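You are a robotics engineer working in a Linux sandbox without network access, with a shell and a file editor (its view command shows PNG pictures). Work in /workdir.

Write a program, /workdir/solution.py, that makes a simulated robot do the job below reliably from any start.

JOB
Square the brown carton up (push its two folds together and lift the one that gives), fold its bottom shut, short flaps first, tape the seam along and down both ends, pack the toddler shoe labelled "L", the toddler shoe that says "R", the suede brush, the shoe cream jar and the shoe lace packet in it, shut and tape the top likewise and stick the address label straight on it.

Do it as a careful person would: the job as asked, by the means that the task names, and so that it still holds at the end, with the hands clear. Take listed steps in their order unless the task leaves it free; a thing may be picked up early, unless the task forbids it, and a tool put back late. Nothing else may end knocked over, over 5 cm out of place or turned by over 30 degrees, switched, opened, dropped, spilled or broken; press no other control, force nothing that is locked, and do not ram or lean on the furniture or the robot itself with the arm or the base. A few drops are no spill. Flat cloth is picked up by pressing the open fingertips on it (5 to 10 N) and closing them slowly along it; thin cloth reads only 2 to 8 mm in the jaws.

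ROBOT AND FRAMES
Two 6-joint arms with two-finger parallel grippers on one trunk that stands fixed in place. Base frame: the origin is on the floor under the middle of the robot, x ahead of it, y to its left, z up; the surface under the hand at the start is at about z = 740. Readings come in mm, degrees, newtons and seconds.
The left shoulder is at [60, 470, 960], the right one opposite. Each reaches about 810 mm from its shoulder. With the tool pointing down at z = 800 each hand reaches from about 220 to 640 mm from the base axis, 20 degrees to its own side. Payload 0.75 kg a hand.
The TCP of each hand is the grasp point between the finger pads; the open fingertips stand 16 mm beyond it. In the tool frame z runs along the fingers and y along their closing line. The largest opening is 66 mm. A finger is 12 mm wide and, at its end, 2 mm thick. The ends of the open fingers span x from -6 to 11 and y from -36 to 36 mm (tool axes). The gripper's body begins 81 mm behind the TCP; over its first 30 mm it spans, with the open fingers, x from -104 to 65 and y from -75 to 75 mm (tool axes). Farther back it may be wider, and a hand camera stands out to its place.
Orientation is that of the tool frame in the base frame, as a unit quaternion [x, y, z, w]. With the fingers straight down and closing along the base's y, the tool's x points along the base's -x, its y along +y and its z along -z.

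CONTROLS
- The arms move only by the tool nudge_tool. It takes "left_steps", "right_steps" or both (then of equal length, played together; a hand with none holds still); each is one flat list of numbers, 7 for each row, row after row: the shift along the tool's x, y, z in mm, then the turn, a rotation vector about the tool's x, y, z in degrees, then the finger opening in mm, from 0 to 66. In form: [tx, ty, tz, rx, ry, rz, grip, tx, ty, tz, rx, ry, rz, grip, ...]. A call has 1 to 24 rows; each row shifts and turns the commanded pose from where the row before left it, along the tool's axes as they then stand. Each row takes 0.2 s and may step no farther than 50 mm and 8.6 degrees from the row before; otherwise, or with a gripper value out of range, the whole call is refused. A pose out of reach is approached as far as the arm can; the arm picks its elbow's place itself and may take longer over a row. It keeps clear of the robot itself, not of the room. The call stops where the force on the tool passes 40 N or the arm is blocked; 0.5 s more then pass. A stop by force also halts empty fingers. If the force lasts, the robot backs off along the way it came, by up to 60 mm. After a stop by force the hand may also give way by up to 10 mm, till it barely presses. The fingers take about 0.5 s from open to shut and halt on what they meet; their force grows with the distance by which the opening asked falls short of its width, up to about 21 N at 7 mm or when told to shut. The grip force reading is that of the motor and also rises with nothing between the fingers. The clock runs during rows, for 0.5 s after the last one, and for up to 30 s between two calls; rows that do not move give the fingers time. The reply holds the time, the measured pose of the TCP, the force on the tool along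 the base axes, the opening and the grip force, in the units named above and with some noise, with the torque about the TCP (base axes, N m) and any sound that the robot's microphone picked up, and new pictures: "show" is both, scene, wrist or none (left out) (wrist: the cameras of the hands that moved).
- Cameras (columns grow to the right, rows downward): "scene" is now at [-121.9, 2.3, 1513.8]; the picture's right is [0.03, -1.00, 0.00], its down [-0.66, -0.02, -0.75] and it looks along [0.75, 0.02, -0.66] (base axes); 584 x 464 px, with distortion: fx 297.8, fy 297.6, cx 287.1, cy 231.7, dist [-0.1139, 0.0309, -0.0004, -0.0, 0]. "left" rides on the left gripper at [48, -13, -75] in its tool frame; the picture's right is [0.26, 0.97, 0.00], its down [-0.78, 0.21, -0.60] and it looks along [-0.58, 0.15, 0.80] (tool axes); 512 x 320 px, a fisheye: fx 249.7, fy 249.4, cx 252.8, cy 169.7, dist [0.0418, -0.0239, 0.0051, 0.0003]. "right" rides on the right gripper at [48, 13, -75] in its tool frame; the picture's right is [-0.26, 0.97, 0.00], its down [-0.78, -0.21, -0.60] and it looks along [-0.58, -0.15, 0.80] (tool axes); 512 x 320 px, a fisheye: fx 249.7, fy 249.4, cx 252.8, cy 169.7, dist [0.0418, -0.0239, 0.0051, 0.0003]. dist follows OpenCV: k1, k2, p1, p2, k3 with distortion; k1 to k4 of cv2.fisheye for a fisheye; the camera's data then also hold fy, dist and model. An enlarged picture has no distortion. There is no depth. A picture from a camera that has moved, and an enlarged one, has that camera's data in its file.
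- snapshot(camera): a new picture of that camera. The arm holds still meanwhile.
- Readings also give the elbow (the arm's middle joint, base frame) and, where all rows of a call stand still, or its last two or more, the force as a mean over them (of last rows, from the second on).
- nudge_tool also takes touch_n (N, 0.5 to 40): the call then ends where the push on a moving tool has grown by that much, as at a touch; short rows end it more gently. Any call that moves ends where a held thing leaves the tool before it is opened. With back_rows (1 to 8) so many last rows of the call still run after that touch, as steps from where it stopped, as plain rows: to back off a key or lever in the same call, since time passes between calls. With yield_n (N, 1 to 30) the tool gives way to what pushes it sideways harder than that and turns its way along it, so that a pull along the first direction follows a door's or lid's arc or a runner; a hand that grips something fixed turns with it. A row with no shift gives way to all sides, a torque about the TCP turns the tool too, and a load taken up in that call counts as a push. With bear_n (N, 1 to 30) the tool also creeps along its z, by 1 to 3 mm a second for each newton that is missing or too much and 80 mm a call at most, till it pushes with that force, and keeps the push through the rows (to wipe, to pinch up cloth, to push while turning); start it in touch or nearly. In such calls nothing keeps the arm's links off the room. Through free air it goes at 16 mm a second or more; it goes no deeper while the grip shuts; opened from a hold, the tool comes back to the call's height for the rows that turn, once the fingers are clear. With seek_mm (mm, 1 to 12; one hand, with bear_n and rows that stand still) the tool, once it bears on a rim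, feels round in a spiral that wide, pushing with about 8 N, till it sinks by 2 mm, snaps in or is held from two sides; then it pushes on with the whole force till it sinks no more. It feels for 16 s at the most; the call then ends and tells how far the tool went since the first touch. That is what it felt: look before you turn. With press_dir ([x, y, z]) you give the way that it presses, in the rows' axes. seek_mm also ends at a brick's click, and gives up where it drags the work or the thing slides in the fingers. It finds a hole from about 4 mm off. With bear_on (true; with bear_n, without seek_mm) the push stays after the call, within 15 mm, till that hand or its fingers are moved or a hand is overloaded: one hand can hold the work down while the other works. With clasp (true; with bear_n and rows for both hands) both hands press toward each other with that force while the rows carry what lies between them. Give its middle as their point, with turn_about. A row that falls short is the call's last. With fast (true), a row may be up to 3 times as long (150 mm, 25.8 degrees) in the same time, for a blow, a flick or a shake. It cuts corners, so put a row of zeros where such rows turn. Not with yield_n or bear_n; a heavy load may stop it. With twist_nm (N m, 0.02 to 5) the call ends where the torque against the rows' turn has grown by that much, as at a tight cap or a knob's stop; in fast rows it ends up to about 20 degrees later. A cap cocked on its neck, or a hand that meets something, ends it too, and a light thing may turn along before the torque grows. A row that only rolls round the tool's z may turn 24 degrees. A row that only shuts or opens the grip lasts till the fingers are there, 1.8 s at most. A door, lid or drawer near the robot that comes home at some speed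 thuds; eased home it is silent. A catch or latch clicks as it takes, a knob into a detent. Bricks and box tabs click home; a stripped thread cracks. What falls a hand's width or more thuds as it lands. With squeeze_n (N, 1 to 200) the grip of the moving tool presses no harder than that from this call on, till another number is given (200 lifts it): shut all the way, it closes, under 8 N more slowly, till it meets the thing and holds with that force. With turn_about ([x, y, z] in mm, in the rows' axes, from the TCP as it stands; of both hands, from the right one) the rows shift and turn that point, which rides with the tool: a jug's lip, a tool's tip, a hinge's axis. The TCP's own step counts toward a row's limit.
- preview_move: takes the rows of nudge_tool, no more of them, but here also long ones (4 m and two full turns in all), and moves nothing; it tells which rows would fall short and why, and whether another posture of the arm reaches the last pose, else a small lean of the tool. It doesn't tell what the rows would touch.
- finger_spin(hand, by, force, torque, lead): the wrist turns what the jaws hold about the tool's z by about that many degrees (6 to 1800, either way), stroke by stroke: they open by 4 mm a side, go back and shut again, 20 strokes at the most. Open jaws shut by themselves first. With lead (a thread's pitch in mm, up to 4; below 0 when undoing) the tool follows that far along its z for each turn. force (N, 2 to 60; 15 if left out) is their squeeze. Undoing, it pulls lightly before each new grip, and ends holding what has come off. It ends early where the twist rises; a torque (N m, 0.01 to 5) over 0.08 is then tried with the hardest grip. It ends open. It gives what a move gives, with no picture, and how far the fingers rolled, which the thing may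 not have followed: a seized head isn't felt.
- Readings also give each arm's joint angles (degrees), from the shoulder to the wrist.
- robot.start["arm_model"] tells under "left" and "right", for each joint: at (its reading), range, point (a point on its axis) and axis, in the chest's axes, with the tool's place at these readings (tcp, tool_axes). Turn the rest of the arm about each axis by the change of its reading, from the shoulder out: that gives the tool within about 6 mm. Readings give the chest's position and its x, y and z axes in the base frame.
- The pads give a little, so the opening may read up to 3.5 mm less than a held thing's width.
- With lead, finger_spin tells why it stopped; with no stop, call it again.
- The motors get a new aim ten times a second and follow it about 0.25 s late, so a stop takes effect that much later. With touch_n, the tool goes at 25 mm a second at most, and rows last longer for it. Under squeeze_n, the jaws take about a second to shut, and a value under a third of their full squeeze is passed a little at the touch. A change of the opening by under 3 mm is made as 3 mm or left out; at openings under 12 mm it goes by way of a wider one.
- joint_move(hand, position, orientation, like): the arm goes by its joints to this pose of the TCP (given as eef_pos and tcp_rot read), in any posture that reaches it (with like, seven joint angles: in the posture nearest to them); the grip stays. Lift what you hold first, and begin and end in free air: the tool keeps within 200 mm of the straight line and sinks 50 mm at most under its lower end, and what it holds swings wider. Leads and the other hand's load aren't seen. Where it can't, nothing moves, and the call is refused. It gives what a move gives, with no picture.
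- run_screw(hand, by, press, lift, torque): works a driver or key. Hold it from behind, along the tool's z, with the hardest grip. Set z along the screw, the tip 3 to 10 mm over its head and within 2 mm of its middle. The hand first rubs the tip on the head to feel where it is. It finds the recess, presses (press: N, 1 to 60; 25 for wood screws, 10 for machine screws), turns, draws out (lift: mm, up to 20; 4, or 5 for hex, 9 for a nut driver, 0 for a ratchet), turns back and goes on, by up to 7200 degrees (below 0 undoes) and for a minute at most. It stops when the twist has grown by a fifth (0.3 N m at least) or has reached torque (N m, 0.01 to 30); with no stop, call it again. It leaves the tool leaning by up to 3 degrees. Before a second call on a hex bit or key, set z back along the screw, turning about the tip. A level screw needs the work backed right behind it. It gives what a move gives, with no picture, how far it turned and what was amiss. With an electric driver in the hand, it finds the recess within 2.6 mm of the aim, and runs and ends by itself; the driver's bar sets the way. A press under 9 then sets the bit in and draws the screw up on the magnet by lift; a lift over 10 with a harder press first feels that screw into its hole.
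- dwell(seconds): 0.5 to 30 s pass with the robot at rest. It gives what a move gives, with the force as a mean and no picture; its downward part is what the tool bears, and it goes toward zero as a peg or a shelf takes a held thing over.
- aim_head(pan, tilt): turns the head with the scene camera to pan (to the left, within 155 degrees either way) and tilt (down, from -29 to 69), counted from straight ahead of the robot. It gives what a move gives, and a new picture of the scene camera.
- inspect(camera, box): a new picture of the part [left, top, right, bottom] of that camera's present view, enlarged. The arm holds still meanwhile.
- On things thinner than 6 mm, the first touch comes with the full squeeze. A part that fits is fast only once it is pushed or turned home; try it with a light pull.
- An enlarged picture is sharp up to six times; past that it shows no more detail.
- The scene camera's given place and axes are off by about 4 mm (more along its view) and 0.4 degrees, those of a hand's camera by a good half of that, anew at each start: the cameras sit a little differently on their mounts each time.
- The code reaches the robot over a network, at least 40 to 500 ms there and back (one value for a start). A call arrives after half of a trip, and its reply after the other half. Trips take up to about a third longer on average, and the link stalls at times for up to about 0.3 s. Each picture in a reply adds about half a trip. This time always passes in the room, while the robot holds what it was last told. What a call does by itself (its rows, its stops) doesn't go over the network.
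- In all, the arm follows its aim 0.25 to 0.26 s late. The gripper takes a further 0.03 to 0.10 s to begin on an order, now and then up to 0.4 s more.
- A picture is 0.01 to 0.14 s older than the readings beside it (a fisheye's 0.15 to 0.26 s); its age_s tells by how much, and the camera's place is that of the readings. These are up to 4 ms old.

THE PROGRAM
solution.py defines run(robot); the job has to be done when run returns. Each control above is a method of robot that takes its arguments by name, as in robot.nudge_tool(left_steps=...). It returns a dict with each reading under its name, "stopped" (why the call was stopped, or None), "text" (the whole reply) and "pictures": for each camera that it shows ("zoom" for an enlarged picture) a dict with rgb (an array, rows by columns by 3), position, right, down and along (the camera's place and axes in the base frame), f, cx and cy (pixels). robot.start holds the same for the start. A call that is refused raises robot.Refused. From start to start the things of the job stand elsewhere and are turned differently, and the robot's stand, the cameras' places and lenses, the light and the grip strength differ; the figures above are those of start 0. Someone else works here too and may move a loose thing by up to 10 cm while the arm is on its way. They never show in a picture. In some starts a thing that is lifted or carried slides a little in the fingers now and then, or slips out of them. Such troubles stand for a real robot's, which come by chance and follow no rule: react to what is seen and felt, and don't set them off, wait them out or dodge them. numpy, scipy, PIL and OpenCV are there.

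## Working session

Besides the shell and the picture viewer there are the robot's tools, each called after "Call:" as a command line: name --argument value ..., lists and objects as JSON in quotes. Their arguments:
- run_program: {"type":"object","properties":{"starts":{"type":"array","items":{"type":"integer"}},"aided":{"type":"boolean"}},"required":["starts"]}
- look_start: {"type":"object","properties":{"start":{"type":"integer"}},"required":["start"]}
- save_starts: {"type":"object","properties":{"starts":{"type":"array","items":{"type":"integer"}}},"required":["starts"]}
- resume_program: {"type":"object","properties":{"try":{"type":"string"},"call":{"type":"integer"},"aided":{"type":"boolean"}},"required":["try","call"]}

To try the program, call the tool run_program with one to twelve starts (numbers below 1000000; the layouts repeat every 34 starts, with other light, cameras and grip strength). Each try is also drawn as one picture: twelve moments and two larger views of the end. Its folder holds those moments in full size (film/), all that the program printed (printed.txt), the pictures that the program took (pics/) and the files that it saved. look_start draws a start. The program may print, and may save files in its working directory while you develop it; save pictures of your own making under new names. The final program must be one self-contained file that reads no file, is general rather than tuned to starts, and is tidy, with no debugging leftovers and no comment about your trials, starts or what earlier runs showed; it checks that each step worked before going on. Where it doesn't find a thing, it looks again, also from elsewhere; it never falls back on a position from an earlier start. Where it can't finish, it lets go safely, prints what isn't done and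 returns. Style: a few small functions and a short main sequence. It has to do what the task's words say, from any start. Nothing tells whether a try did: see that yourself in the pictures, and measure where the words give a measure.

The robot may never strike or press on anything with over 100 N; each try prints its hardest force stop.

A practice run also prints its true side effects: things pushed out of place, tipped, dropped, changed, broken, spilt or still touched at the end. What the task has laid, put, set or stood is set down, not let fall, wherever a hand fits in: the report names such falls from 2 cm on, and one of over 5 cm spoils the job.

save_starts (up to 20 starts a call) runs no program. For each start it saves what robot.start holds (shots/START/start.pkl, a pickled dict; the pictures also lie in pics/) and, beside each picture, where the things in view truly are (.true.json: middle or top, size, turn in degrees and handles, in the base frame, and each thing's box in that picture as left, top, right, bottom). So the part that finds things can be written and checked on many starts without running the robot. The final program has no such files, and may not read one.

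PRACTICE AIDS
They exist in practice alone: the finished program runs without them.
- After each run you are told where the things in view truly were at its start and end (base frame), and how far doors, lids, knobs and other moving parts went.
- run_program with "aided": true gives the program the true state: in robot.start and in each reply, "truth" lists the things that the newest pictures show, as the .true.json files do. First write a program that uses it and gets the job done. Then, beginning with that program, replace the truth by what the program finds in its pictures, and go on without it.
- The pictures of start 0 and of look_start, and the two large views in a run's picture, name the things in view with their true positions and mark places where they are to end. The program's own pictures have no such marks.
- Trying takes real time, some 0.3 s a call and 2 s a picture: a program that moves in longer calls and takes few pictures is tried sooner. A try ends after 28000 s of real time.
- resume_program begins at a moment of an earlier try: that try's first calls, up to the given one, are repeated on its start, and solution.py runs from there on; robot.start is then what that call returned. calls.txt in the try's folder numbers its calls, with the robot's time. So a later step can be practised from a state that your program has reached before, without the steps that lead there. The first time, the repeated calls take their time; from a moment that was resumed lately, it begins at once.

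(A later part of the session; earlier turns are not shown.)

```bash
cd /workdir && wc -l src/*.py && cat tools/mk.py && cat src/h_tape.py
```

```text
   248 src/a_kin.py
   260 src/b_rig.py
   126 src/c_view.py
   121 src/d_cal.py
   111 src/e_things.py
   121 src/f_carton.py
   126 src/f_track.py
   275 src/g_fold.py
   360 src/h_tape.py
   259 src/i_pack.py
    86 src/j_plan.py
   283 src/k_main.py
  2376 total
"""mk.py exp.py [run[_start] mark]: build solution.py from src/ + dev/hook.py + experiment; mk.py final: src/ alone"""
import sys,pickle,glob,os
src=''.join(open(p).read() for p in sorted(glob.glob('/workdir/src/*.py')))
if sys.argv[1]!='final':
    st=None; name=None
    if len(sys.argv)>2:
        r=sys.argv[2].split('_'); d=glob.glob('/workdir/runs/%03d_%s'%(int(r[0]),'start'+r[1] if len(r)>1 else '*'))[0]
        name=sys.argv[3]; st=pickle.load(open(d+'/states.pkl','rb'))[name]; print(os.path.basename(d),'call',st[0])
    src+=open('/workdir/dev/hook.py').read()+'\n'+''.join(open('/workdir/dev/'+p).read() for p in sys.argv[1].split(','))+'\nFROM = %r\nSTATE = %r\n'%(name,st)
compile(src,'s','exec')
open('/workdir/solution.py','w').write(src)


# ---------------------------------------------------------------- the tape gun

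GUN_HIGH, ROLLER, GUN_LEAN = 29, vec(142, -51.5, -1), 55
GUN_POINTS = np.vstack([prism(circle(36, 7.5, 55), -25, 25), prism(circle(*ROLLER[:2], 11), -28, 28),
                        shell((-153, -25, -19), (-27, -5, 17))])
HANDLE = np.vstack([prism(oblong(129 - 2 * x, 19.5 - 2 * y, -88.5, -16.8), z - 17.5, 17.5 - z)
                    for x, y, z in ((0, 4, 4), (4, 0, 4), (4, 4, 0), (1.7, 1.7, 1.7))])
OVER_FAR_END = (-150, 30, 5, -35)
FAR_END = [(-146, -52, -8, 2), (-108, -45, -16, 5), (-96, -24, -19, 6), (-76, 14, -24, 7)]
FAR_CORNER = [(-138, -3, -12), (-132, 24, 4)]
NEAR_CORNER = [(126, 4, 30, 2), (148, 8, 50)]
NEAR_END = [(145, -15, 76), (104, -15, 76, 2), (96, -50, 66, 2)]
CUT = [(140, -36, 60), (138, -36, 32), (168, -5, 25), (160, 70, 15), (60, 70, 10)]


def gun_boxes(gun):
    roll = [box(gun @ move_by(36, 7.5) @ turn(UP, a), (-52, -24, -29), (52, 24, 26)) for a in (0, 45, 90, 135)]
    return roll + [box(gun, (-153, -27, -29), (-20, -5, 18)), box(gun, (30, -63, -29), (153, -10, 29))]


def on_gun(lean=GUN_LEAN, roll=180):
    """The hand on the handle, in the gun's frame."""
    return point((-47 + 16 * cos(lean), -15, -1 - 16 * sin(lean)), 0, lean, roll)


DRAWING = raised(on_gun(85, 0), 8)


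def gun_at(work, s, h, tilt, t=0):
    """The gun with its roller s along the seam, h over it and t beside it, its nose tilted from upright toward the far end."""
    return work @ move_by(t, s, LID + h) @ turn(AHEAD, -tilt) @ turn(UP, 180) @ turn(LEFT, 90) @ pose(-ROLLER)


def on_nose(gun, tip=0, yaw=0, pull=0):
    """The gun turned by yaw about its nose, drawn back by pull and tipped up on it."""
    nose = vec(148, -52, -GUN_HIGH)
    return gun @ pose(nose) @ turn(UP, yaw) @ move_by(-pull) @ turn(LEFT, tip) @ pose(-nose)


def tipping(gun):
    return [on_nose(gun, a, 0, 230 * (1 - cos(a))) for a in range(0, 57, 4)]


def carrying(gun, work):
    start, end = tipping(gun)[-1], gun_at(work, *OVER_FAR_END)
    return [raised(start, 25), raised(blend(start, end, 0.5), 25), end]


def gun_round(gun, work):
    """All that the gun goes through, from the table to the near end of the seam."""
    keys = [FAR_END[0], (-105, -25, -22), (0, 0, 12), NEAR_END[1]]
    return tipping(gun) + densely(carrying(gun, work) + [gun_at(work, *key) for key in keys])


def shifting(gun, goal):
    """The hand's way as it draws the gun over the table on its nose."""
    way = [gun] + [on_nose(t, 3) for t in densely([gun, goal], 5)] + [goal]
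    return [t @ DRAWING for t in way]


def drawing_ease(rig, gun, place):
    """The least room that the gun, and the hand that draws it, have on their way to the place."""
    return min(room(-1, shifting(gun, place)) + 4, ease(rig, 'right', densely([gun, place])[1:], 50, DRAWING, GUN_POINTS, -6))


def ready_place(rig, gun, work):
    """Where the gun had best lie to be picked up: where it is, unless the hand cannot follow it from there."""
    def eases(place):
        yield room(-1, [t @ on_gun() for t in gun_round(place, work)]) + 4
        yield clear_of_things(rig, at(place @ on_gun(), hand_points(50))) + 8
        way = tipping(place)[::2] + densely(carrying(place, work))
        yield clear_of_things(rig, np.vstack([at(t, GUN_POINTS) for t in way])) + 6
        yield 15 if place is gun else drawing_ease(rig, gun, place)
    others = [(7 + abs(yaw) / 8 + abs(pull) / 40 + aside / 30, shifted(on_nose(gun, 0, yaw, pull), -aside * LEFT))
              for yaw, pull, aside in product(range(-32, 17, 8), range(-40, 161, 40), (0, 30))]
    with rig.without('gun'):
        return best_place([(0, gun)] + others, eases)


def look_at_gun(rig):
    gun = raised(look_at(rig, 'right', 'gun'), GUN_HIGH)
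    rig.gun_home = gun if rig.gun_home is None else rig.gun_home
    return gun


def grasp_gun(rig, way):
    """Takes the handle in a posture that suits the hand's whole way."""
    rig.go('right', [back(way[0], 90)] + way, grip=50)
    rig.move(right=back(way[0], 52))
    rig.settle('right')
    rig.move(right=way[0], speed=60)
    rig.settle('right')
    expect(abs(rig.jaws('right', 0) - 22) < 5, 'the handle of the tape gun is not in the fingers')


def let_gun_go(rig):
    rig.jaws('right', 45)
    rig.move(right=back(rig.right.aim, 100))


def shift_gun(rig, gun, goal):
    way = shifting(gun, goal)
    grasp_gun(rig, way)
    rig.move(right=way, speed=70, spin=20, rest=1)
    let_gun_go(rig)
    note(rig, 'gun', raised(goal, -GUN_HIGH))
    return look_at_gun(rig)


def gun_parts(view):
    """Handle, roll and hub, each with the image in which it stands out."""
    r, g, b = cv2.split(cv2.GaussianBlur(view.rgb, (0, 0), 0.8) + np.float32(12))
    red, vivid = np.clip(3 * (r - g) / (r + g) - 0.4, 0, 1), np.clip(2.5 * (r - b) / (r + b) - 0.3, 0, 1)
    return (HANDLE, red), (prism(circle(36.5, 9, 55), -24, 24), vivid), (prism(circle(36.5, 9, 38), 24), red)


def gun_held(rig):
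    return rig.right.grip == 0 and rig.right.width > 15


def check_hold(rig):
    """Notes how the hand holds the gun, by its outlines in the hand's camera: the handle slides and pivots."""
    view, before = rig.snap('right'), rig.right.tcp @ inv(rig.hold)
    view.hidden[:] = 0
    pinch = vec(-45, -15, 0)
    placed = lambda z: before @ pose(pinch + z[:3] * (10, 2, 10)) @ turn(LEFT, 8 * z[3]) @ turn(UP, 5 * z[4]) @ pose(-pinch)
    gun, fitting = fit_outlines(view, gun_parts(view), placed, np.zeros(5), (14, 9, 5, 3, 2, 1.5), 3)
    expect(gun_held(rig) and fitting > 0.3, 'the tape gun is not in the fingers')
    rig.hold = inv(gun) @ rig.right.tcp
    return gun


def lift_gun(rig, gun, work):
    """Tips the gun up on its nose before lifting it, so that it does not pivot in the fingers."""
    rig.hold = on_gun()
    rig.move(right=[t @ rig.hold for t in tipping(gun)], speed=80, spin=25)
    rig.right.burden = vec(*at(inv(rig.hold), (25, 0, -4)), 4)
    rig.move(right=[t @ rig.hold for t in carrying(gun, work)], speed=100, spin=30)
    check_hold(rig)


def bring_gun_back(rig, gun, work):
    """Takes the gun off the carton, wherever it is, to just over the place that it came from."""
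    above, *way = carrying(gun, work)
    t, s, h = at(inv(work) @ rig.right.aim @ inv(rig.hold), ROLLER)
    if abs(t) < 50 and h < LID + 30 and s > -110:
        roll(rig, work, CUT[2:] if s > 110 else [(s, 50, 15, -30)], 90)
    try:
        rig.move(right=[t @ rig.hold for t in way[::-1] * int(abs(t) < 50) + [above]], speed=120, spin=35)
    except Trouble:
        if not gun_held(rig):
            raise
        rig.right.cargo = at(inv(rig.hold), GUN_POINTS)
        with rig.without('gun'):
            rig.go('right', [t @ rig.hold for t in [above] + tipping(gun)[::-1]])
    with suppress(Trouble):
        check_hold(rig)
    expect(gun_held(rig), 'the tape gun is not in the fingers')
    rig.move(right=above @ rig.hold)
    rig.settle('right')


def put_gun(rig, gun, work):
    """Sets the gun down nose first where it came from, or notes that it has fallen."""
    try:
        expect(gun_held(rig), 'the tape gun is not in the fingers')
        bring_gun_back(rig, gun, work)
        rig.move(right=tipping(gun)[-1] @ rig.hold, speed=50)
        rig.right.unload()
        rig.move(right=[t @ rig.hold for t in tipping(gun)[::-1]], speed=80, spin=25, rest=1)
    except Trouble:
        if gun_held(rig):
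            raise
        print('The tape gun has slipped out of the fingers.')
        rig.fallen_from = gun
    rig.right.unload()
    with suppress(Refusal):
        let_gun_go(rig)


def take_gun(rig, work):
    """Picks the gun up and gives the place that it came from."""
    gun = look_at_gun(rig)
    ready = ready_place(rig, gun, work)
    if ready is not gun:
        gun = shift_gun(rig, gun, ready)
    grasp_gun(rig, [t @ on_gun() for t in gun_round(gun, work)])
    with or_else(lambda: put_gun(rig, gun, work)):
        lift_gun(rig, gun, work)
        expect(at(rig.hold, (0, 0, 16))[2] < -7 + 2 * rig.fails, 'the tape gun has slid toward the fingertips')
    return gun


def roll(rig, work, keys, speed=40, force=0):
    way = [rig.right.pushing(gun_at(work, *key) @ rig.hold, -force * UP, at(inv(rig.hold), ROLLER)) for key in keys]
    rig.move(right=way, speed=speed, spin=25, rest=1)


def roll_down(rig, work):
    """Rolls down the near end, following the carton as it gives way; less far if the wall has made the gun droop in the jaws."""
    roll(rig, work, NEAR_END[:1], 60)
    shut, (high, low) = rig.right.width, np.array(NEAR_END[1:])
    roll(rig, work, [high], 35)
    roll(rig, work, [low + (high - low) * np.clip((rig.right.width - shut) / 2.6, 0, 1)], 35)


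def roll_tape(rig, work):
    """Rolls the tape up the far end, along the seam and down the near end, and tears it off over the blade.

    The left hand makes way for the roller, and then bears on the seam again so that the carton resists the last push."""
    beside = lambda h, t=55, s=-10: work @ point((t, s, LID + h), 185, 30, 180)
    roll(rig, work, FAR_END[:1], 80)
    rig.settle('right')
    roll(rig, work, FAR_END[1:], 35)
    roll(rig, work, FAR_CORNER, 60)
    check_hold(rig)
    roll(rig, work, [(-106, 19, 11)], 60)
    roll(rig, work, [(s, 11, 12, 4) for s in (-105, -75, -45, -15)], force=13)
    rig.move(left=[raised(rig.left.aim, 35), beside(25)])
    rig.move(left=beside(-14), speed=40)
    roll(rig, work, [(s, 11, 12, 4) for s in (15, 45, 75, 110)], force=13)
    roll(rig, work, NEAR_CORNER, 60)
    rig.move(left=[beside(8), beside(8, 3, -45), beside(-14 if rig.packed else -21, 3, -45)], speed=60)
    check_hold(rig)
    roll_down(rig, work)
    roll(rig, work, CUT[:2], 50)
    roll(rig, work, CUT[2:], 90)
    rig.move(left=[raised(rig.left.aim, 50), beside(120, 195)])


def tape_contrasts(view, face, stations):
    """How much the middle of a face differs in colour from its sides at these stations along it, in glare as in shade."""
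    rgb = np.float32(cv2.GaussianBlur(view.rgb, (0, 0), 0.8))
    channels = cv2.split(np.log(rgb + 10) - 0.35 * np.log(275 - rgb))

    def patch(s, t):
        pixels = view.project(at(face, shell((t - 6, s - 3, 0), (t + 6, s + 3, 0), 3)))
        return np.median([view.sample(channel, pixels) for channel in channels], axis=1)

    return vec(*(np.fmin(*(size(patch(s, 11 * side) - patch(s, 40 * side)) for side in (1, -1))) for s in stations))


def tape_on(rig):
    """Whether tape shows down both ends and along the seam; there, glare may hide it from one of the cameras."""
    lid = rig.carton.frame @ move_by(z=LID)
    near, far = (lid @ turn(UP, a) @ move_by(y=123.5) @ turn(AHEAD, -90) for a in (0, 180))
    front = rig.zoom(lid[:3, 3], 170)
    rig.go('right', [peering(-1, at(far, (0, 20, 0)), 160, lid @ point((0, 0, 0), 25, 50, -90))], grip=66)
    behind = rig.snap('right')
    ends = np.r_[tape_contrasts(front, near, (12, 30)), tape_contrasts(behind, far, (12, 30))]
    seam = np.fmax(*(tape_contrasts(view, lid, range(108, -109, -18)) for view in (front, behind)))
    return not (ends < 0.075).any() and (seam < 0.12).sum() < 4


# ---------------------------------------------------------------- a gun that has fallen

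def resting(roll, pitch):
    attitude = turn(LEFT, pitch) @ turn(AHEAD, roll)
    return raised(attitude, -at(attitude, GUN_POINTS[GUN_POINTS[:, 0] > -25])[:, 2].min())


NOSE = prism([(60, -50), (60, 10), (150, -45), (150, -62)], -28, 20)
RESTS = resting(0, 0), resting(180, 0), resting(-90, -21), resting(-90, -33)


def find_fallen(rig, view, x, y, reach):
    """The gun's pose in the way of resting that fits best near that place, and how sure that is."""
    (handle, red), (tape, _), _ = gun_parts(view)
    like, edges = likeness(on_table(rig, view), 'gun', vec(x, y, TABLE))
    found = []
    for rest in RESTS:
        shape = [at(rest, body) for body in (handle, tape, NOSE)]
        for fill, guess in likely_places(view, like, shape, (x - reach, x + reach, y - reach, y + reach), range(-90, 91, 6))[:2]:
            place, share = fit_shape(view, edges, shape, guess)
            along_handle = view.project(at(place @ rest, shell((-145, -19, -2), (-45, -15, 2), 9)))
            found.append((place @ rest, fill * share * (0.1 + np.nanmean(np.r_[0, view.sample(red, along_handle)]))))
    return max(found, key=lambda f: f[1])


def look_for_fallen(rig):
    """Looks with the scene camera, then from close by where it seemed to be, and at need all over that side."""
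    rig.park('right')
    gun, _ = find_fallen(rig, rig.zoom(vec(450, -350, TABLE + 30), 300), 450, -350, 240)
    rig.blocks['gun'] = gun_boxes(gun)
    for x, y in [gun[:2, 3]] + [(x, -y) for x, y in LOOKOUTS]:
        with suppress(Trouble):
            rig.go('right', [viewpoint(-1, vec(x, y, TABLE + 30), 280)], grip=66)
            gun, sure = find_fallen(rig, rig.snap('right'), x, y, 120)
            if sure > 0.09:
                rig.blocks['gun'] = gun_boxes(gun)
                return gun
    raise Trouble('the tape gun is not to be found')


def by_tail(gun, tip=0, lean=90, roll=0):
    """The hand on the handle's tail, round which the gun pivots as it is tipped on its nose."""
    level = spot(*gun[:2, 3], yaw_of(gun), GUN_HIGH)
    tail = at(on_nose(level, tip, 0, -0.4 * tip), (-90, -17 * gun[2, 2], 0))
    return point(tail, yaw_of(gun), lean, roll) @ move_by(z=14)


def swinging_over(gun, goal, roll, way_round):
    """The hand's way: up till the gun hangs plumb, half round, and down along an arc that lays it on its other face."""
    upright, leaning = (pose(by_tail(goal)[:3, 3] + 250 * UP, by_tail(gun, 0, lean, roll)[:3, :3]) for lean in (90, 60))
    start, angle = by_tail(gun, 0, 90, roll), wrap(yaw_of(goal) - yaw_of(gun)) + 180 * way_round
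    down = [raised(by_tail(goal, a, 85 - a / 2, roll + 180), 30 * (a > 70)) for a in range(80, 0, -10)]
    return [start, raised(start, 120), leaning] + [upright @ turn(UP, -a) for a in np.linspace(0, angle, 7)] + down


def turn_gun_over(rig, gun):
    def eases(way):
        yield room(-1, densely(way))
        yield clear_of_things(rig, at(pose(way[3][:3, 3]), shell((-90, -90, -250), (90, 90, 0)))) + 10
        yield clear_of_things(rig, np.vstack([at(t, hand_points(50)) for t in way])) + 8

    ways = [((pull + aside) / 30, swinging_over(gun, shifted(rig.fallen_from, (-pull, -aside, 0)), roll, way_round))
            for pull, aside, roll, way_round in product((0, 30, 60), (0, 30, 60), (0, 180), (1, -1))]
    with rig.without('gun'):
        way = best_place(ways, eases)
    grasp_gun(rig, densely(way))
    rig.move(right=way, speed=80, spin=30, rest=1)
    let_go(rig, rig.right)
    let_gun_go(rig)


def lay_gun_down(rig, gun):
    """Tips a gun that stands on its roll on to its plate: the fingertips press on the top of the roll and draw it over."""
    foot, across = at(gun, (36, 7.5, -26)) - 55 * UP, gun[:3, 2]
    tips = [foot + 108 * (cos(a) * UP - sin(a) * across) for a in range(-9, 52, 10)]
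    arcs = [(abs(lean - 75) / 5, [point(tip, yaw_of(gun) + 90, lean, roll) for tip in tips])
            for lean, roll in product((90, 75, 60, 45), (0, 90, 180, -90))]
    eases = lambda arc: [ease(rig, 'right', [raised(arc[0], 60), raised(arc[0], 30)] + arc + [raised(arc[-1], 70)])]
    with rig.without('gun'):
        arc = best_place(arcs, eases)
        expect(min(eases(arc)) > -3, 'there is no room for the hand at the fallen tape gun')
    rig.go('right', [raised(arc[0], 60)] + arc, grip=0)
    rig.settle('right')
    rig.move(right=[rig.right.pushing(t, -7 * UP) for t in arc] + [raised(arc[-1], 70)], speed=45)


def astray(gun, place):
    return gap(gun, place) > 35 or size(twist(gun, place)) > 15


def recover_gun(rig):
    """If the gun has fallen, lays it on its plate again and draws it back to where it was taken from."""
    for _ in range(4):
        if rig.fallen_from is None:
            return
        gun = look_for_fallen(rig)
        if gun[2, 2] < 0.5:
            (turn_gun_over if gun[2, 2] < -0.5 else lay_gun_down)(rig, gun)
            continue
        note(rig, 'gun', raised(gun, -GUN_HIGH))
        if astray(gun, rig.fallen_from):
            shift_gun(rig, gun, rig.fallen_from)
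        rig.fallen_from = None
    expect(rig.fallen_from is None, 'the tape gun does not lie flat')
```

```bash
cd /workdir && cat src/e_things.py
```

```text
# ---------------------------------------------------------------- finding the loose things

def prism(outline, *heights):
    return np.array([(x, y, z) for x, y in outline for z in heights], float)


def circle(x, y, r):
    return [(x + r * cos(a), y + r * sin(a)) for a in range(0, 360, 15)]


def oblong(length, width, x=0, y=0):
    return list(product((x - length / 2, x + length / 2), (y - width / 2, y + width / 2)))


SOLE = [(x, s * y) for x, y in ((-63, 3), (-59, 11), (-49, 18), (-34, 21), (24, 26), (44, 23), (59, 16), (64, 3))
        for s in (1, -1)]
UPPER_OF_SHOE = [(x, s * y, z) for x, y, z in ((-67, 5, 42), (-62, 13, 37), (-36, 20, 34), (9, 15, 45), (39, 23, 27), (61, 7, 28))
                 for s in (1, -1)]
SHAPES = {'shoe': [np.vstack([prism(SOLE, 1, 12), UPPER_OF_SHOE])],
          'brush': [np.vstack([prism(oblong(94, 33), 14, 27), prism(oblong(86, 26), 4)])],
          'jar': [prism(circle(0, 0, 26), 1, 38)],
          'packet': [prism(oblong(75, 40), 0, 22)],
          'gun': [prism(circle(37, 9, 55), 5, 52), prism(oblong(125, 19, -89.5, -17), 12, 45)],
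          'label': [prism(oblong(114, 76), 75)]}


def stands_out(view, near):
    """How much each pixel differs from the grey table round that place: 0 for the table or a shadow, 1 for a thing."""
    rgb = cv2.GaussianBlur(view.rgb, (0, 0), 0.6).astype(np.float32) + 8
    round_it = view.project(np.c_[near[:2] + shell((-130, -130, 0), (130, 130, 0), 12)[:, :2], np.full(1058, TABLE)])
    samples = np.array([view.sample(rgb[..., c], round_it) for c in range(3)]).T
    samples = samples[np.isfinite(samples[:, 0])]
    if len(samples) < 20:
        return np.zeros(rgb.shape[:2], np.float32)
    vivid = np.ptp(samples, axis=1) / samples.max(1) + samples.max(1) / 400
    ratio = rgb / np.median(samples[vivid <= np.percentile(vivid, 40)], axis=0).astype(np.float32)
    return np.tanh(1.6 * np.ptp(ratio, axis=2) + 0.7 * np.clip(ratio.mean(2) - 1.5, 0, None))


def silhouette(view, points, step=7):
    """Points along the outline that this convex body shows, with the way out and the way along at each."""
    eye, middle = view.pose[:3, 3], points.mean(0)
    rays = at(inv(pose(eye, Rotation.align_vectors([middle - eye], [UP])[0].as_matrix())), points)
    hull = points[cv2.convexHull((1000 * rays[:, :2] / rays[:, 2:]).astype(np.float32), returnPoints=False)[:, 0]]
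    rows = [(a + (b - a) * s, (b - a) / size(b - a)) for a, b in zip(hull, np.roll(hull, -1, 0))
            for n in [1 + int(size(b - a) / step)] for s in (np.arange(n) + 0.5) / n]
    on, along = np.array(rows).transpose(1, 0, 2)
    return on, (on + 0.05 * (on - middle), on + along)


def fit_outlines(view, parts, placed, z, reaches, step=7):
    """The pose placed(z) that lays the parts' outlines, (body, image), on the images' edges, and the share that fits."""
    scale = view.f[0] / gap(view.pose, placed(z))
    for reach in reaches:
        outlines = [silhouette(view, at(placed(z), body), step) for body, _ in parts]
        edges = [find_edges(view, image, on, outer, reach, 0.18) for (_, image), (on, outer) in zip(parts, outlines)]
        own = [at(inv(placed(z)), on) for on, _ in outlines]
        residual = lambda z: np.concatenate([misfit(view, at(placed(z), p), e) for p, e in zip(own, edges)])
        z = improve(residual, z, scale * reach / 2.5, rounds=2)
    seen = sum(np.isfinite(view.sample(parts[0][1], view.project(on))).sum() for on, _ in outlines)
    return placed(z), (np.abs(residual(z)) < 2.5 * scale).sum() / max(seen, 0.6 * sum(map(len, own)))


def fit_shape(view, image, shape, guess):
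    placed = lambda z: guess @ move_by(*z[:2] * 25) @ turn(UP, z[2] * 15)
    return fit_outlines(view, [(body, image) for body in shape], placed, np.zeros(3), (12, 7, 4, 3))


def likeness(view, kind, near):
    """How much each pixel looks like a part of that kind of thing, and an image whose edges are its outline."""
    if kind == 'label':
        white = cv2.GaussianBlur(view.rgb.min(2).astype(np.float32) / 255, (0, 0), 0.6)
        scale = view.f[0] / size(near - view.pose[:3, 3])
        plain = cv2.morphologyEx(white, cv2.MORPH_CLOSE, np.ones((1 + 2 * int(4 * scale),) * 2))
        whitest = np.clip(1 - (cv2.dilate(plain, np.ones((1 + 2 * int(22 * scale),) * 2)) - plain) / 0.07, 0, 1)
        ink = np.tanh(cv2.GaussianBlur(plain - white, (0, 0), 4 * scale) / 0.04)
        return whitest * np.clip(2 * plain, 0, 1) + ink * np.clip(3 * plain - 1, 0, 1) / 2, 5 * plain
    apart = stands_out(view, near)
    red, teal = view.colour((-30, 17), 0.25, 0.1), view.colour((120, 220), 0.2, 0.1)
    if kind == 'gun':
        return np.maximum(view.colour((-30, 45), 0.25, 0.2), 0.6 * apart), apart + view.rgb[..., 0] / 255
    return {'jar': teal, 'packet': red}.get(kind, apart * (1 - red) * (1 - teal)), apart


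def hollowness(view, shoe):
    """How much darker a shoe is in its opening than round its middle."""
    def red(low, high):
        return np.nanmedian(np.r_[128, view.sample(view.rgb[..., 0] + 5.0, view.project(at(shoe, shell(low, high, 4))))])

    return max(0, 1 - red((-42, -5, 37), (-10, 5, 38)) / red((8, -14, 30), (44, 14, 31)))


def find(view, kind, window):
    """What looks like things of that kind in the window, as (sureness, pose), the surest first."""
    like, edges = likeness(view, kind, vec(np.mean(window[:2]), np.mean(window[2:]), TABLE))
    yaws = {'jar': [0], 'gun': range(-60, 49, 6), 'label': range(-45, 46, 5), 'shoe': range(0, 360, 12)}
    found = []
    for fill, guess in likely_places(view, like, SHAPES[kind], window, yaws.get(kind, range(0, 180, 12)))[:5]:
        fits = [fit_shape(view, edges, SHAPES[kind], guess @ turn(UP, a)) for a in ((0, 180) if kind == 'shoe' else (0,))]
        place, share = max(fits, key=lambda f: hollowness(view, f[0]))
        found.append((fill * share * (2 * hollowness(view, place) ** 2 if kind == 'shoe' else 1), place))
    found.sort(key=lambda f: -f[0])
    return [f for n, f in enumerate(found) if all(gap(f[1], other) > 45 for _, other in found[:n])]


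def find_placard(view):
    """The foot of the leaflet that stands at the back of the table."""
    foot = [prism([(0, -215), (0, 215), (130, 250), (130, -250)], 0)]
    return likely_places(view, stands_out(view, vec(500, 380, TABLE)), foot, (560, 860, -200, 260), range(-20, 21, 2), 5)[0][1]
```

```bash
cd /workdir && cat src/b_rig.py src/j_plan.py
```

```text
# ---------------------------------------------------------------- moving the arms

class Arm:
    """One arm: what it reads, what it was told, and how its true pose differs from the reading."""

    def __init__(self, hand, reply):
        self.hand, self.side = hand, SIDE[hand]
        self.zero, self.shift, self.mount = np.zeros(6), np.zeros(3), pose()
        self.drag, self.trim = np.zeros(6), np.zeros(6)
        self.grip = 66.0
        self.unload()
        self.read(reply)
        self.rebase()

    def unload(self):
        """The burden is the weight in the hand, with where it acts; the cargo is the outline of what is held."""
        self.burden, self.cargo = np.zeros(4), np.zeros((0, 3))

    def read(self, reply):
        self.raw = pose(reply[self.hand + '_eef_pos'], Rotation.from_quat(reply[self.hand + '_tcp_rot']).as_matrix())
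        self.joints = np.delete(reply[self.hand + '_joint angles'], 2)
        self.width = reply[self.hand + '_gripper_width']

    def rebase(self):
        self.sent, self.aim, self.q = self.raw, self.tcp, self.joints.copy()

    def placed(self, q):
        return shifted(arm_frames(self.side, q + self.zero)[-1], self.shift)

    def error(self, q):
        """What turns a pose as read at the joint angles q into the true one."""
        return self.placed(q) @ inv(arm_frames(self.side, q)[-1])

    @property
    def tcp(self):
        return self.error(self.joints) @ self.raw

    def solve(self, t):
        qs = [q - self.zero for q in postures(self.side, shifted(t, -self.shift))]
        if not qs or joint_room(nearest(qs, self.q)) < 0:
            raise Refusal(f'a place is out of reach of the {self.hand} arm')
        return nearest(qs, self.q)

    def whirls(self, t):
        """Whether the step to t turns a joint too far for one row; with a straight elbow, its friction would read as a blow."""
        most = np.interp(self.q[2], (48, 80), (4, 16))
        return np.abs(self.solve(t) - self.q).max() > most and gap(self.aim, t) + size(twist(self.aim, t)) > 0.5

    def lead(self, t):
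        """The pose to ask for so that the soft joints, with their friction and load, come to rest at t."""
        q = self.solve(t)
        self.drag = np.clip(self.drag + (q - self.q) / 0.4, -1, 1)
        self.trim = self.trim * np.exp(-np.abs(q - self.q).max() / 15)
        self.q, self.aim = q, t
        f = arm_frames(self.side, q)
        held = torques(self.side, f, self.burden[:3], -UP * self.burden[3])
        load = held[1] + sum(m * size(f[i][:2, 3] - f[0][:2, 3]) for i, m in ((2, 0.0085), (4, 0.0060), (6, 0.0045)))
        friction = vec(0.13, 0.58 + 0.09 * load, 0.42 + 0.15 * held[2], 0.05, 0.3, 0.15)
        sag = vec(0, 0.28 + 0.18 * load, 0.25, 0, 0.05, 0) + held * vec(0, 0.06, 0.25, 1.2, 1.1, 5.5)
        return arm_frames(self.side, q - sag + friction * self.drag + self.trim)[-1]

    def pushing(self, t, force, where=(0, 0, 16)):
        """The pose to aim at so that the hand, held up at t, pushes with that force."""
        q = self.solve(t)
        give = torques(self.side, arm_frames(self.side, q + self.zero), where, force) * vec(0.3, 0.15, 0.2, 0.8, 0.6, 3.5)
        return self.placed(q + give)

    def rows_to(self, goal, n):
        rows = []
        for k in range(n, 0, -1):
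            step = blend(self.sent, goal, 1 / k)
            rows.append([*(inv(self.sent) @ step)[:3, 3], *twist(self.sent, step), self.grip])
            self.sent = step
        return np.round(rows, 4).tolist()

    def clearance(self, q, blocks):
        f = arm_frames(self.side, q + self.zero)
        hand = at(f[6], np.vstack([hand_points(self.grip), self.cargo]))
        forearm = np.linspace(f[2][:3, 3], f[4][:3, 3], 7)
        return min(distance(hand, blocks + arm_boxes(self.side, q)[:2]), distance(forearm, blocks) - 45)


@contextmanager
def tentatively(*arms):
    """Forgets what the arms were about to be told if the move is refused."""
    before = [dict(vars(arm)) for arm in arms]
    try:
        yield
    except Refusal:
        for arm, was in zip(arms, before):
            vars(arm).update(was)
        raise


def route(arm, goal, blocks):
    """Joint angles to pass through, in straight lines of joint space, so that the arm keeps clear of the blocks."""
    reach = vec(9, 9, 7, 3, 4, 2)
    span = lambda a, b: size((a - b) * reach)
    ends = [(q, arm.clearance(q, blocks) - 4) for q in (arm.joints, goal)]

    def free(a, b):
        way = np.linspace(a, b, 2 + int(span(a, b) / 25))
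        way = np.random.default_rng(0).permutation(way)
        return all(arm.clearance(q, blocks) > min(35, *(c + 0.12 * span(q, e) for e, c in ends)) for q in way)

    if free(arm.joints, goal):
        return [goal]
    rng, trees = np.random.default_rng(1), ([[arm.joints]], [[goal]])
    for n in range(600):
        via = arm.joints + rng.uniform() * (goal - arm.joints) + rng.normal(0, 60 + n, 6) / reach
        via = np.clip(via, LIMITS[0] + vec(12, 12, 43, 12, 12, 12), LIMITS[1] - vec(12, 12, 40, 12, 12, 12))
        ways = [min(tree, key=lambda way: span(way[-1], via)) + [via] for tree in trees]
        joined = [free(*way[-2:]) for way in ways]
        if all(joined):
            return ways[0][1:] + ways[1][-2::-1]
        for tree, way, ok in zip(trees, ways, joined):
            tree += [way] * ok
    raise Trouble(f'the {arm.hand} arm finds no free way')


class Rig:
    """The robot, with what is known of the things on the table."""

    def __init__(self, robot):
        self.robot = robot
        self.arms = {hand: Arm(hand, robot.start) for hand in SIDE}
        self.left, self.right = self.arms.values()
        self.head_mount, self.overview = pose(), None
        self.blocks, self.places, self.packed, self.flaws = {}, {}, [], []
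        self.carton = self.leaflet = self.work = self.gun_home = self.fallen_from = self.hold = self.holder = self.labelling = None
        self.fails = 0

    @contextmanager
    def without(self, name):
        """Leaves that thing out of what is in the way."""
        kept = self.blocks.pop(name, [])
        try:
            yield
        finally:
            self.blocks.setdefault(name, kept)

    def call(self, control, **args):
        try:
            reply = getattr(self.robot, control)(**args)
        except self.robot.Refused as refusal:
            raise Refusal(f'{control} was refused: {refusal}')
        if 'left_eef_pos' in reply:
            for arm in self.arms.values():
                arm.read(reply)
        if reply.get('stopped'):
            for hand, arm in self.arms.items():
                arm.sent = arm.raw
                if hand + '_steps' in args or hand == args.get('hand'):
                    arm.rebase()
            raise Trouble(reply['stopped'])
        return reply

    def move(self, speed=150, spin=40, grip=None, rest=0, touch=None, **paths):
        """Leads one hand or both through poses; grip is one opening or one for each hand."""
        paths = {self.arms[hand]: [p] if isinstance(p, np.ndarray) else p for hand, p in paths.items()}
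        for arm in paths if grip is not None else []:
            arm.grip = grip[arm.hand] if isinstance(grip, dict) else grip
        steps = [[arm.aim for arm in paths]]
        for k in range(max(map(len, paths.values()))):
            legs = [(a, p[min(k, len(p) - 1)]) for a, p in zip(steps[-1], paths.values())]
            n = 1 + int(max(max(gap(a, b) / min(speed / 5, 35), size(twist(a, b)) / min(spin / 5, 6.5)) for a, b in legs) - 1e-6)
            steps += [[blend(a, b, (i + 1) / n) for a, b in legs] for i in range(n)]
        rows, steps = {arm.hand + '_steps': [] for arm in paths}, steps[1:] + steps[-1:] * rest
        with tentatively(*paths):
            while steps:
                if any(arm.whirls(t) for arm, t in zip(paths, steps[0])):
                    steps.insert(0, [blend(arm.aim, t, 0.5) for arm, t in zip(paths, steps[0])])
                    continue
                goals = {arm: arm.lead(t) for arm, t in zip(paths, steps.pop(0))}
                n = 1 + int(max(max(gap(arm.sent, t) / 48, size(twist(arm.sent, t)) / 8.4) for arm, t in goals.items()))
                for arm, t in goals.items():
                    rows[arm.hand + '_steps'] += arm.rows_to(t, n)
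        options = {'touch_n': touch} if touch else {}
        for k in range(0, len(next(iter(rows.values()))), 24):
            self.call('nudge_tool', **{name: sum(r[k:k + 24], []) for name, r in rows.items()}, **options)

    def settle(self, *hands, tries=2):
        """Takes out what is left between aim and pose in free air."""
        for _ in range(tries):
            off = [arm for arm in map(self.arms.get, hands) if gap(arm.tcp, arm.aim) > 1.5]
            for arm in off:
                arm.trim = arm.trim + np.clip(0.9 * (arm.q - arm.solve(arm.tcp)), -2, 2)
            if off:
                self.move(rest=1, **{arm.hand: arm.aim for arm in off})

    def jaws(self, hand, width):
        self.move(grip=width, rest=2, **{hand: self.arms[hand].aim})
        return self.arms[hand].width

    def swing(self, hand, q):
        """Moves the arm by its joints; if the robot refuses that, the hand is led along the same way."""
        arm = self.arms[hand]
        try:
            with tentatively(arm):
                arm.q, arm.trim, arm.drag = q, np.zeros(6), np.sign(np.round(q - arm.joints))
                arm.sent = arm.lead(arm.placed(q))
                self.call('joint_move', hand=hand, position=arm.sent[:3, 3].tolist(), like=np.insert(q, 2, 0).tolist(),
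                          orientation=Rotation.from_matrix(arm.sent[:3, :3]).as_quat().tolist())
        except Refusal:
            self.move(**{hand: [arm.placed(between) for between in np.linspace(arm.joints, q, 24)]})
            expect(np.abs(arm.joints - q).max() < 15, f'the {hand} arm has not taken up its posture')

    def obstacles(self, hand):
        other = self.right if hand == 'left' else self.left
        return FIXTURES + sum(self.blocks.values(), []) + arm_boxes(other.side, other.joints + other.zero, other.width)

    def go(self, hand, path, grip=None):
        """Takes the hand round all that is known to the start of the path, in the posture that suits the whole path."""
        arm = self.arms[hand]
        costs = [(np.abs(track[0] - arm.zero - arm.joints).max() + np.abs(track[:, 3]).mean() + 30 * max(0, 12 - spare), track[0])
                 for spare, track in tracks(arm.side, [shifted(t, -arm.shift) for t in path])]
        if not costs:
            raise Refusal(f'a place is out of reach of the {hand} arm')
        goal = min(costs, key=lambda cost: cost[0])[1] - arm.zero
        start = arm.joints
        for via in route(arm, goal, self.obstacles(hand)):
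            for q in straight_parts(arm.side, start, via):
                self.swing(hand, q)
            start = via
        if grip is not None:
            arm.grip = grip

    def park(self, *hands):
        for hand in hands:
            self.go(hand, [point((300, 490 * SIDE[hand], 1060), 0, 80)])

    def snap(self, hand):
        arm = self.arms[hand]
        view = View(self.call('nudge_tool', show='wrist', **{hand + '_steps': [0] * 6 + [arm.grip]})['pictures'][hand])
        view.pose = arm.error(arm.joints) @ view.given @ arm.mount
        hide_fingers(view, arm.side, arm.width)
        return view

    def zoom(self, centre, half):
        """The scene camera's view of what lies within half of centre."""
        high, wide = self.overview.rgb.shape[:2]
        reach = min(half * self.overview.f[1] / size(centre - self.overview.pose[:3, 3]), high / 2 - 1) * vec(wide / high, 1)
        middle = np.clip(self.overview.project(centre)[0], reach, (wide, high) - reach)
        part = [int(v) for v in (*middle - reach, *middle + reach)]
        view = View(self.call('inspect', camera='scene', box=part)['pictures']['zoom'])
        view.pose = view.given @ self.head_mount
        for arm in self.arms.values():
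            for frame, half in arm_boxes(arm.side, arm.joints + arm.zero, arm.width):
                view.hide(at(frame, shell(-half - 4, half + 4, 999)))
        return view


def straight_parts(side, a, b):
    """Splits a joint move till the tool keeps near the straight line of each part, as joint_move demands."""
    way = np.array([arm_frames(side, q)[-1][:3, 3] for q in np.linspace(a, b, 7)])
    if np.linalg.norm(way - np.linspace(way[0], way[-1], 7), axis=1).max() < 150 and way[:, 2].min() > way[[0, -1], 2].min() - 30:
        return [b]
    return straight_parts(side, a, (a + b) / 2) + straight_parts(side, (a + b) / 2, b)


# ---------------------------------------------------------------- where to work

USUAL = spot(375, -10, 62)


def clear_of_things(rig, points):
    return distance(points, sum(rig.blocks.values(), [STAND]))


def ease(rig, hand, path, width=0, hold=pose(), cargo=(), least=0):
    """The least room that this way of the hand, or of the cargo it holds, has to joint limits (degrees) and to things (mm)."""
    points = np.vstack([at(hold, hand_points(width)), np.reshape(cargo, (-1, 3))])
    return min(room(SIDE[hand], [t @ hold for t in path]), clear_of_things(rig, np.vstack([at(t, points) for t in path])) - least)


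def shutting_eases(rig, work):
    """The room for each of the tightest moves that shut and tape the carton where it stands."""
    yield clear_of_things(rig, corners(panels(work, flaps(), flaps(-8, -8, -8, -8)), 25)) - 10
    yield 2 * room(-1, [gun_at(work, *key) @ on_gun() for key in FAR_END + FAR_CORNER]) - 28
    for keys in (NEAR_CORNER + NEAR_END + CUT, [OVER_FAR_END] + FAR_END + FAR_CORNER + [(0, 0, 12)]):
        yield ease(rig, 'right', [gun_at(work, *key) for key in keys], 22, on_gun(), GUN_POINTS, -4)
    for hand, side in SIDE.items():
        yield ease(rig, hand, [on_short(work, side, a) for a in (30, 70, 124)])
        yield ease(rig, hand, [on_long_edge(work, side, a) for a in (0, 45, 90)])
    yield ease(rig, 'left', [wedge(work, 10, 60, 14), wedge(work, 0, -35)], 66)


def packing_eases(rig, work):
    for name in set(WANTED['left']) - set(rig.packed):
        yield room(1, plan_lowering(work, kind_of(name), rig.packed, 0)) + 2


def turning_eases(rig, high, low):
    for hand, side in SIDE.items():
        way = [raised(clasp(turned(high, low, a), side, a, 25 * (a % 180 == 0)), -20 * (a == 180)) for a in range(0, 181, 20)]
        yield ease(rig, hand, way, 66 * (side > 0), least=-8 * (side > 0))


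def upright_eases(rig, high, low):
    yield from turning_eases(rig, high, low)
    yield from shutting_eases(rig, low)
    yield from packing_eases(rig, low)


def lying_eases(rig, flat, work):
    """The room for each of the moves that square the flat carton and stand it up at the place."""
    yield clear_of_things(rig, corners([flat_box(flat), box(flat, (-137, -124, 0), (137, 124, 177))], 25)) - 5
    yield 2 * room(-1, [at_right_fold(flat, 90)]) - 28
    yield ease(rig, 'left', [at_left_fold(flat, a, 10) for a in (0, 64, 90)], least=-6)
    yield ease(rig, 'right', [at_right_fold(flat, a, 18 * (a == 0) - 5) for a in range(0, 89, 22)], 60, least=-2)
    for hand, side in SIDE.items():
        yield ease(rig, hand, lying_short(flat, side)[::3] + lying_short(flat, side)[-1:], least=-5)
    yield ease(rig, 'left', [on_tube(flat)])
    yield ease(rig, 'left', before_flap(flat, on_long_flap()), 40)
    yield ease(rig, 'left', raising(flat, work), 0, on_long_flap(), shell((-88, -123, -137), (88, 123, 0), 45))


def best_place(places, eases):
    """The place whose least ease, less its cost, is greatest; places are (cost, pose)."""
    best, top = None, -np.inf
    for cost, place in sorted(places, key=lambda p: p[0]):
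        merit = 15 - cost
        for value in eases(place) if merit > top else ():
            merit = min(merit, value - cost)
            if merit <= top:
                break
        if merit > top:
            best, top = place, merit
    return best


def choose_work_place(rig, height, usual, eases):
    places = [(abs(x - usual[0]) / 15 + abs(y - usual[1]) / 30 + abs(yaw - yaw_of(USUAL)) / 3, spot(x, y, yaw, height))
              for x, y, yaw in product(range(345, 416, 10), range(-55, 126, 15), range(46, 71, 4))]
    with rig.without('carton'):
        return best_place(places, eases)


def choose_flat_place(rig, flat, work):
    """Where to square the carton: where it lies if there is room enough."""
    places = [(0, flat)] + [(9 + abs(x - 400) / 40 + abs(dy) / 30 + abs(yaw - yaw_of(flat)) / 10, spot(x, flat[1, 3] + dy, yaw))
                            for x, dy, yaw in product(range(355, 491, 15), range(-60, 41, 10), range(-10, 21, 5))]
    with rig.without('carton'):
        return best_place(places, lambda place: lying_eases(rig, place, work))
```

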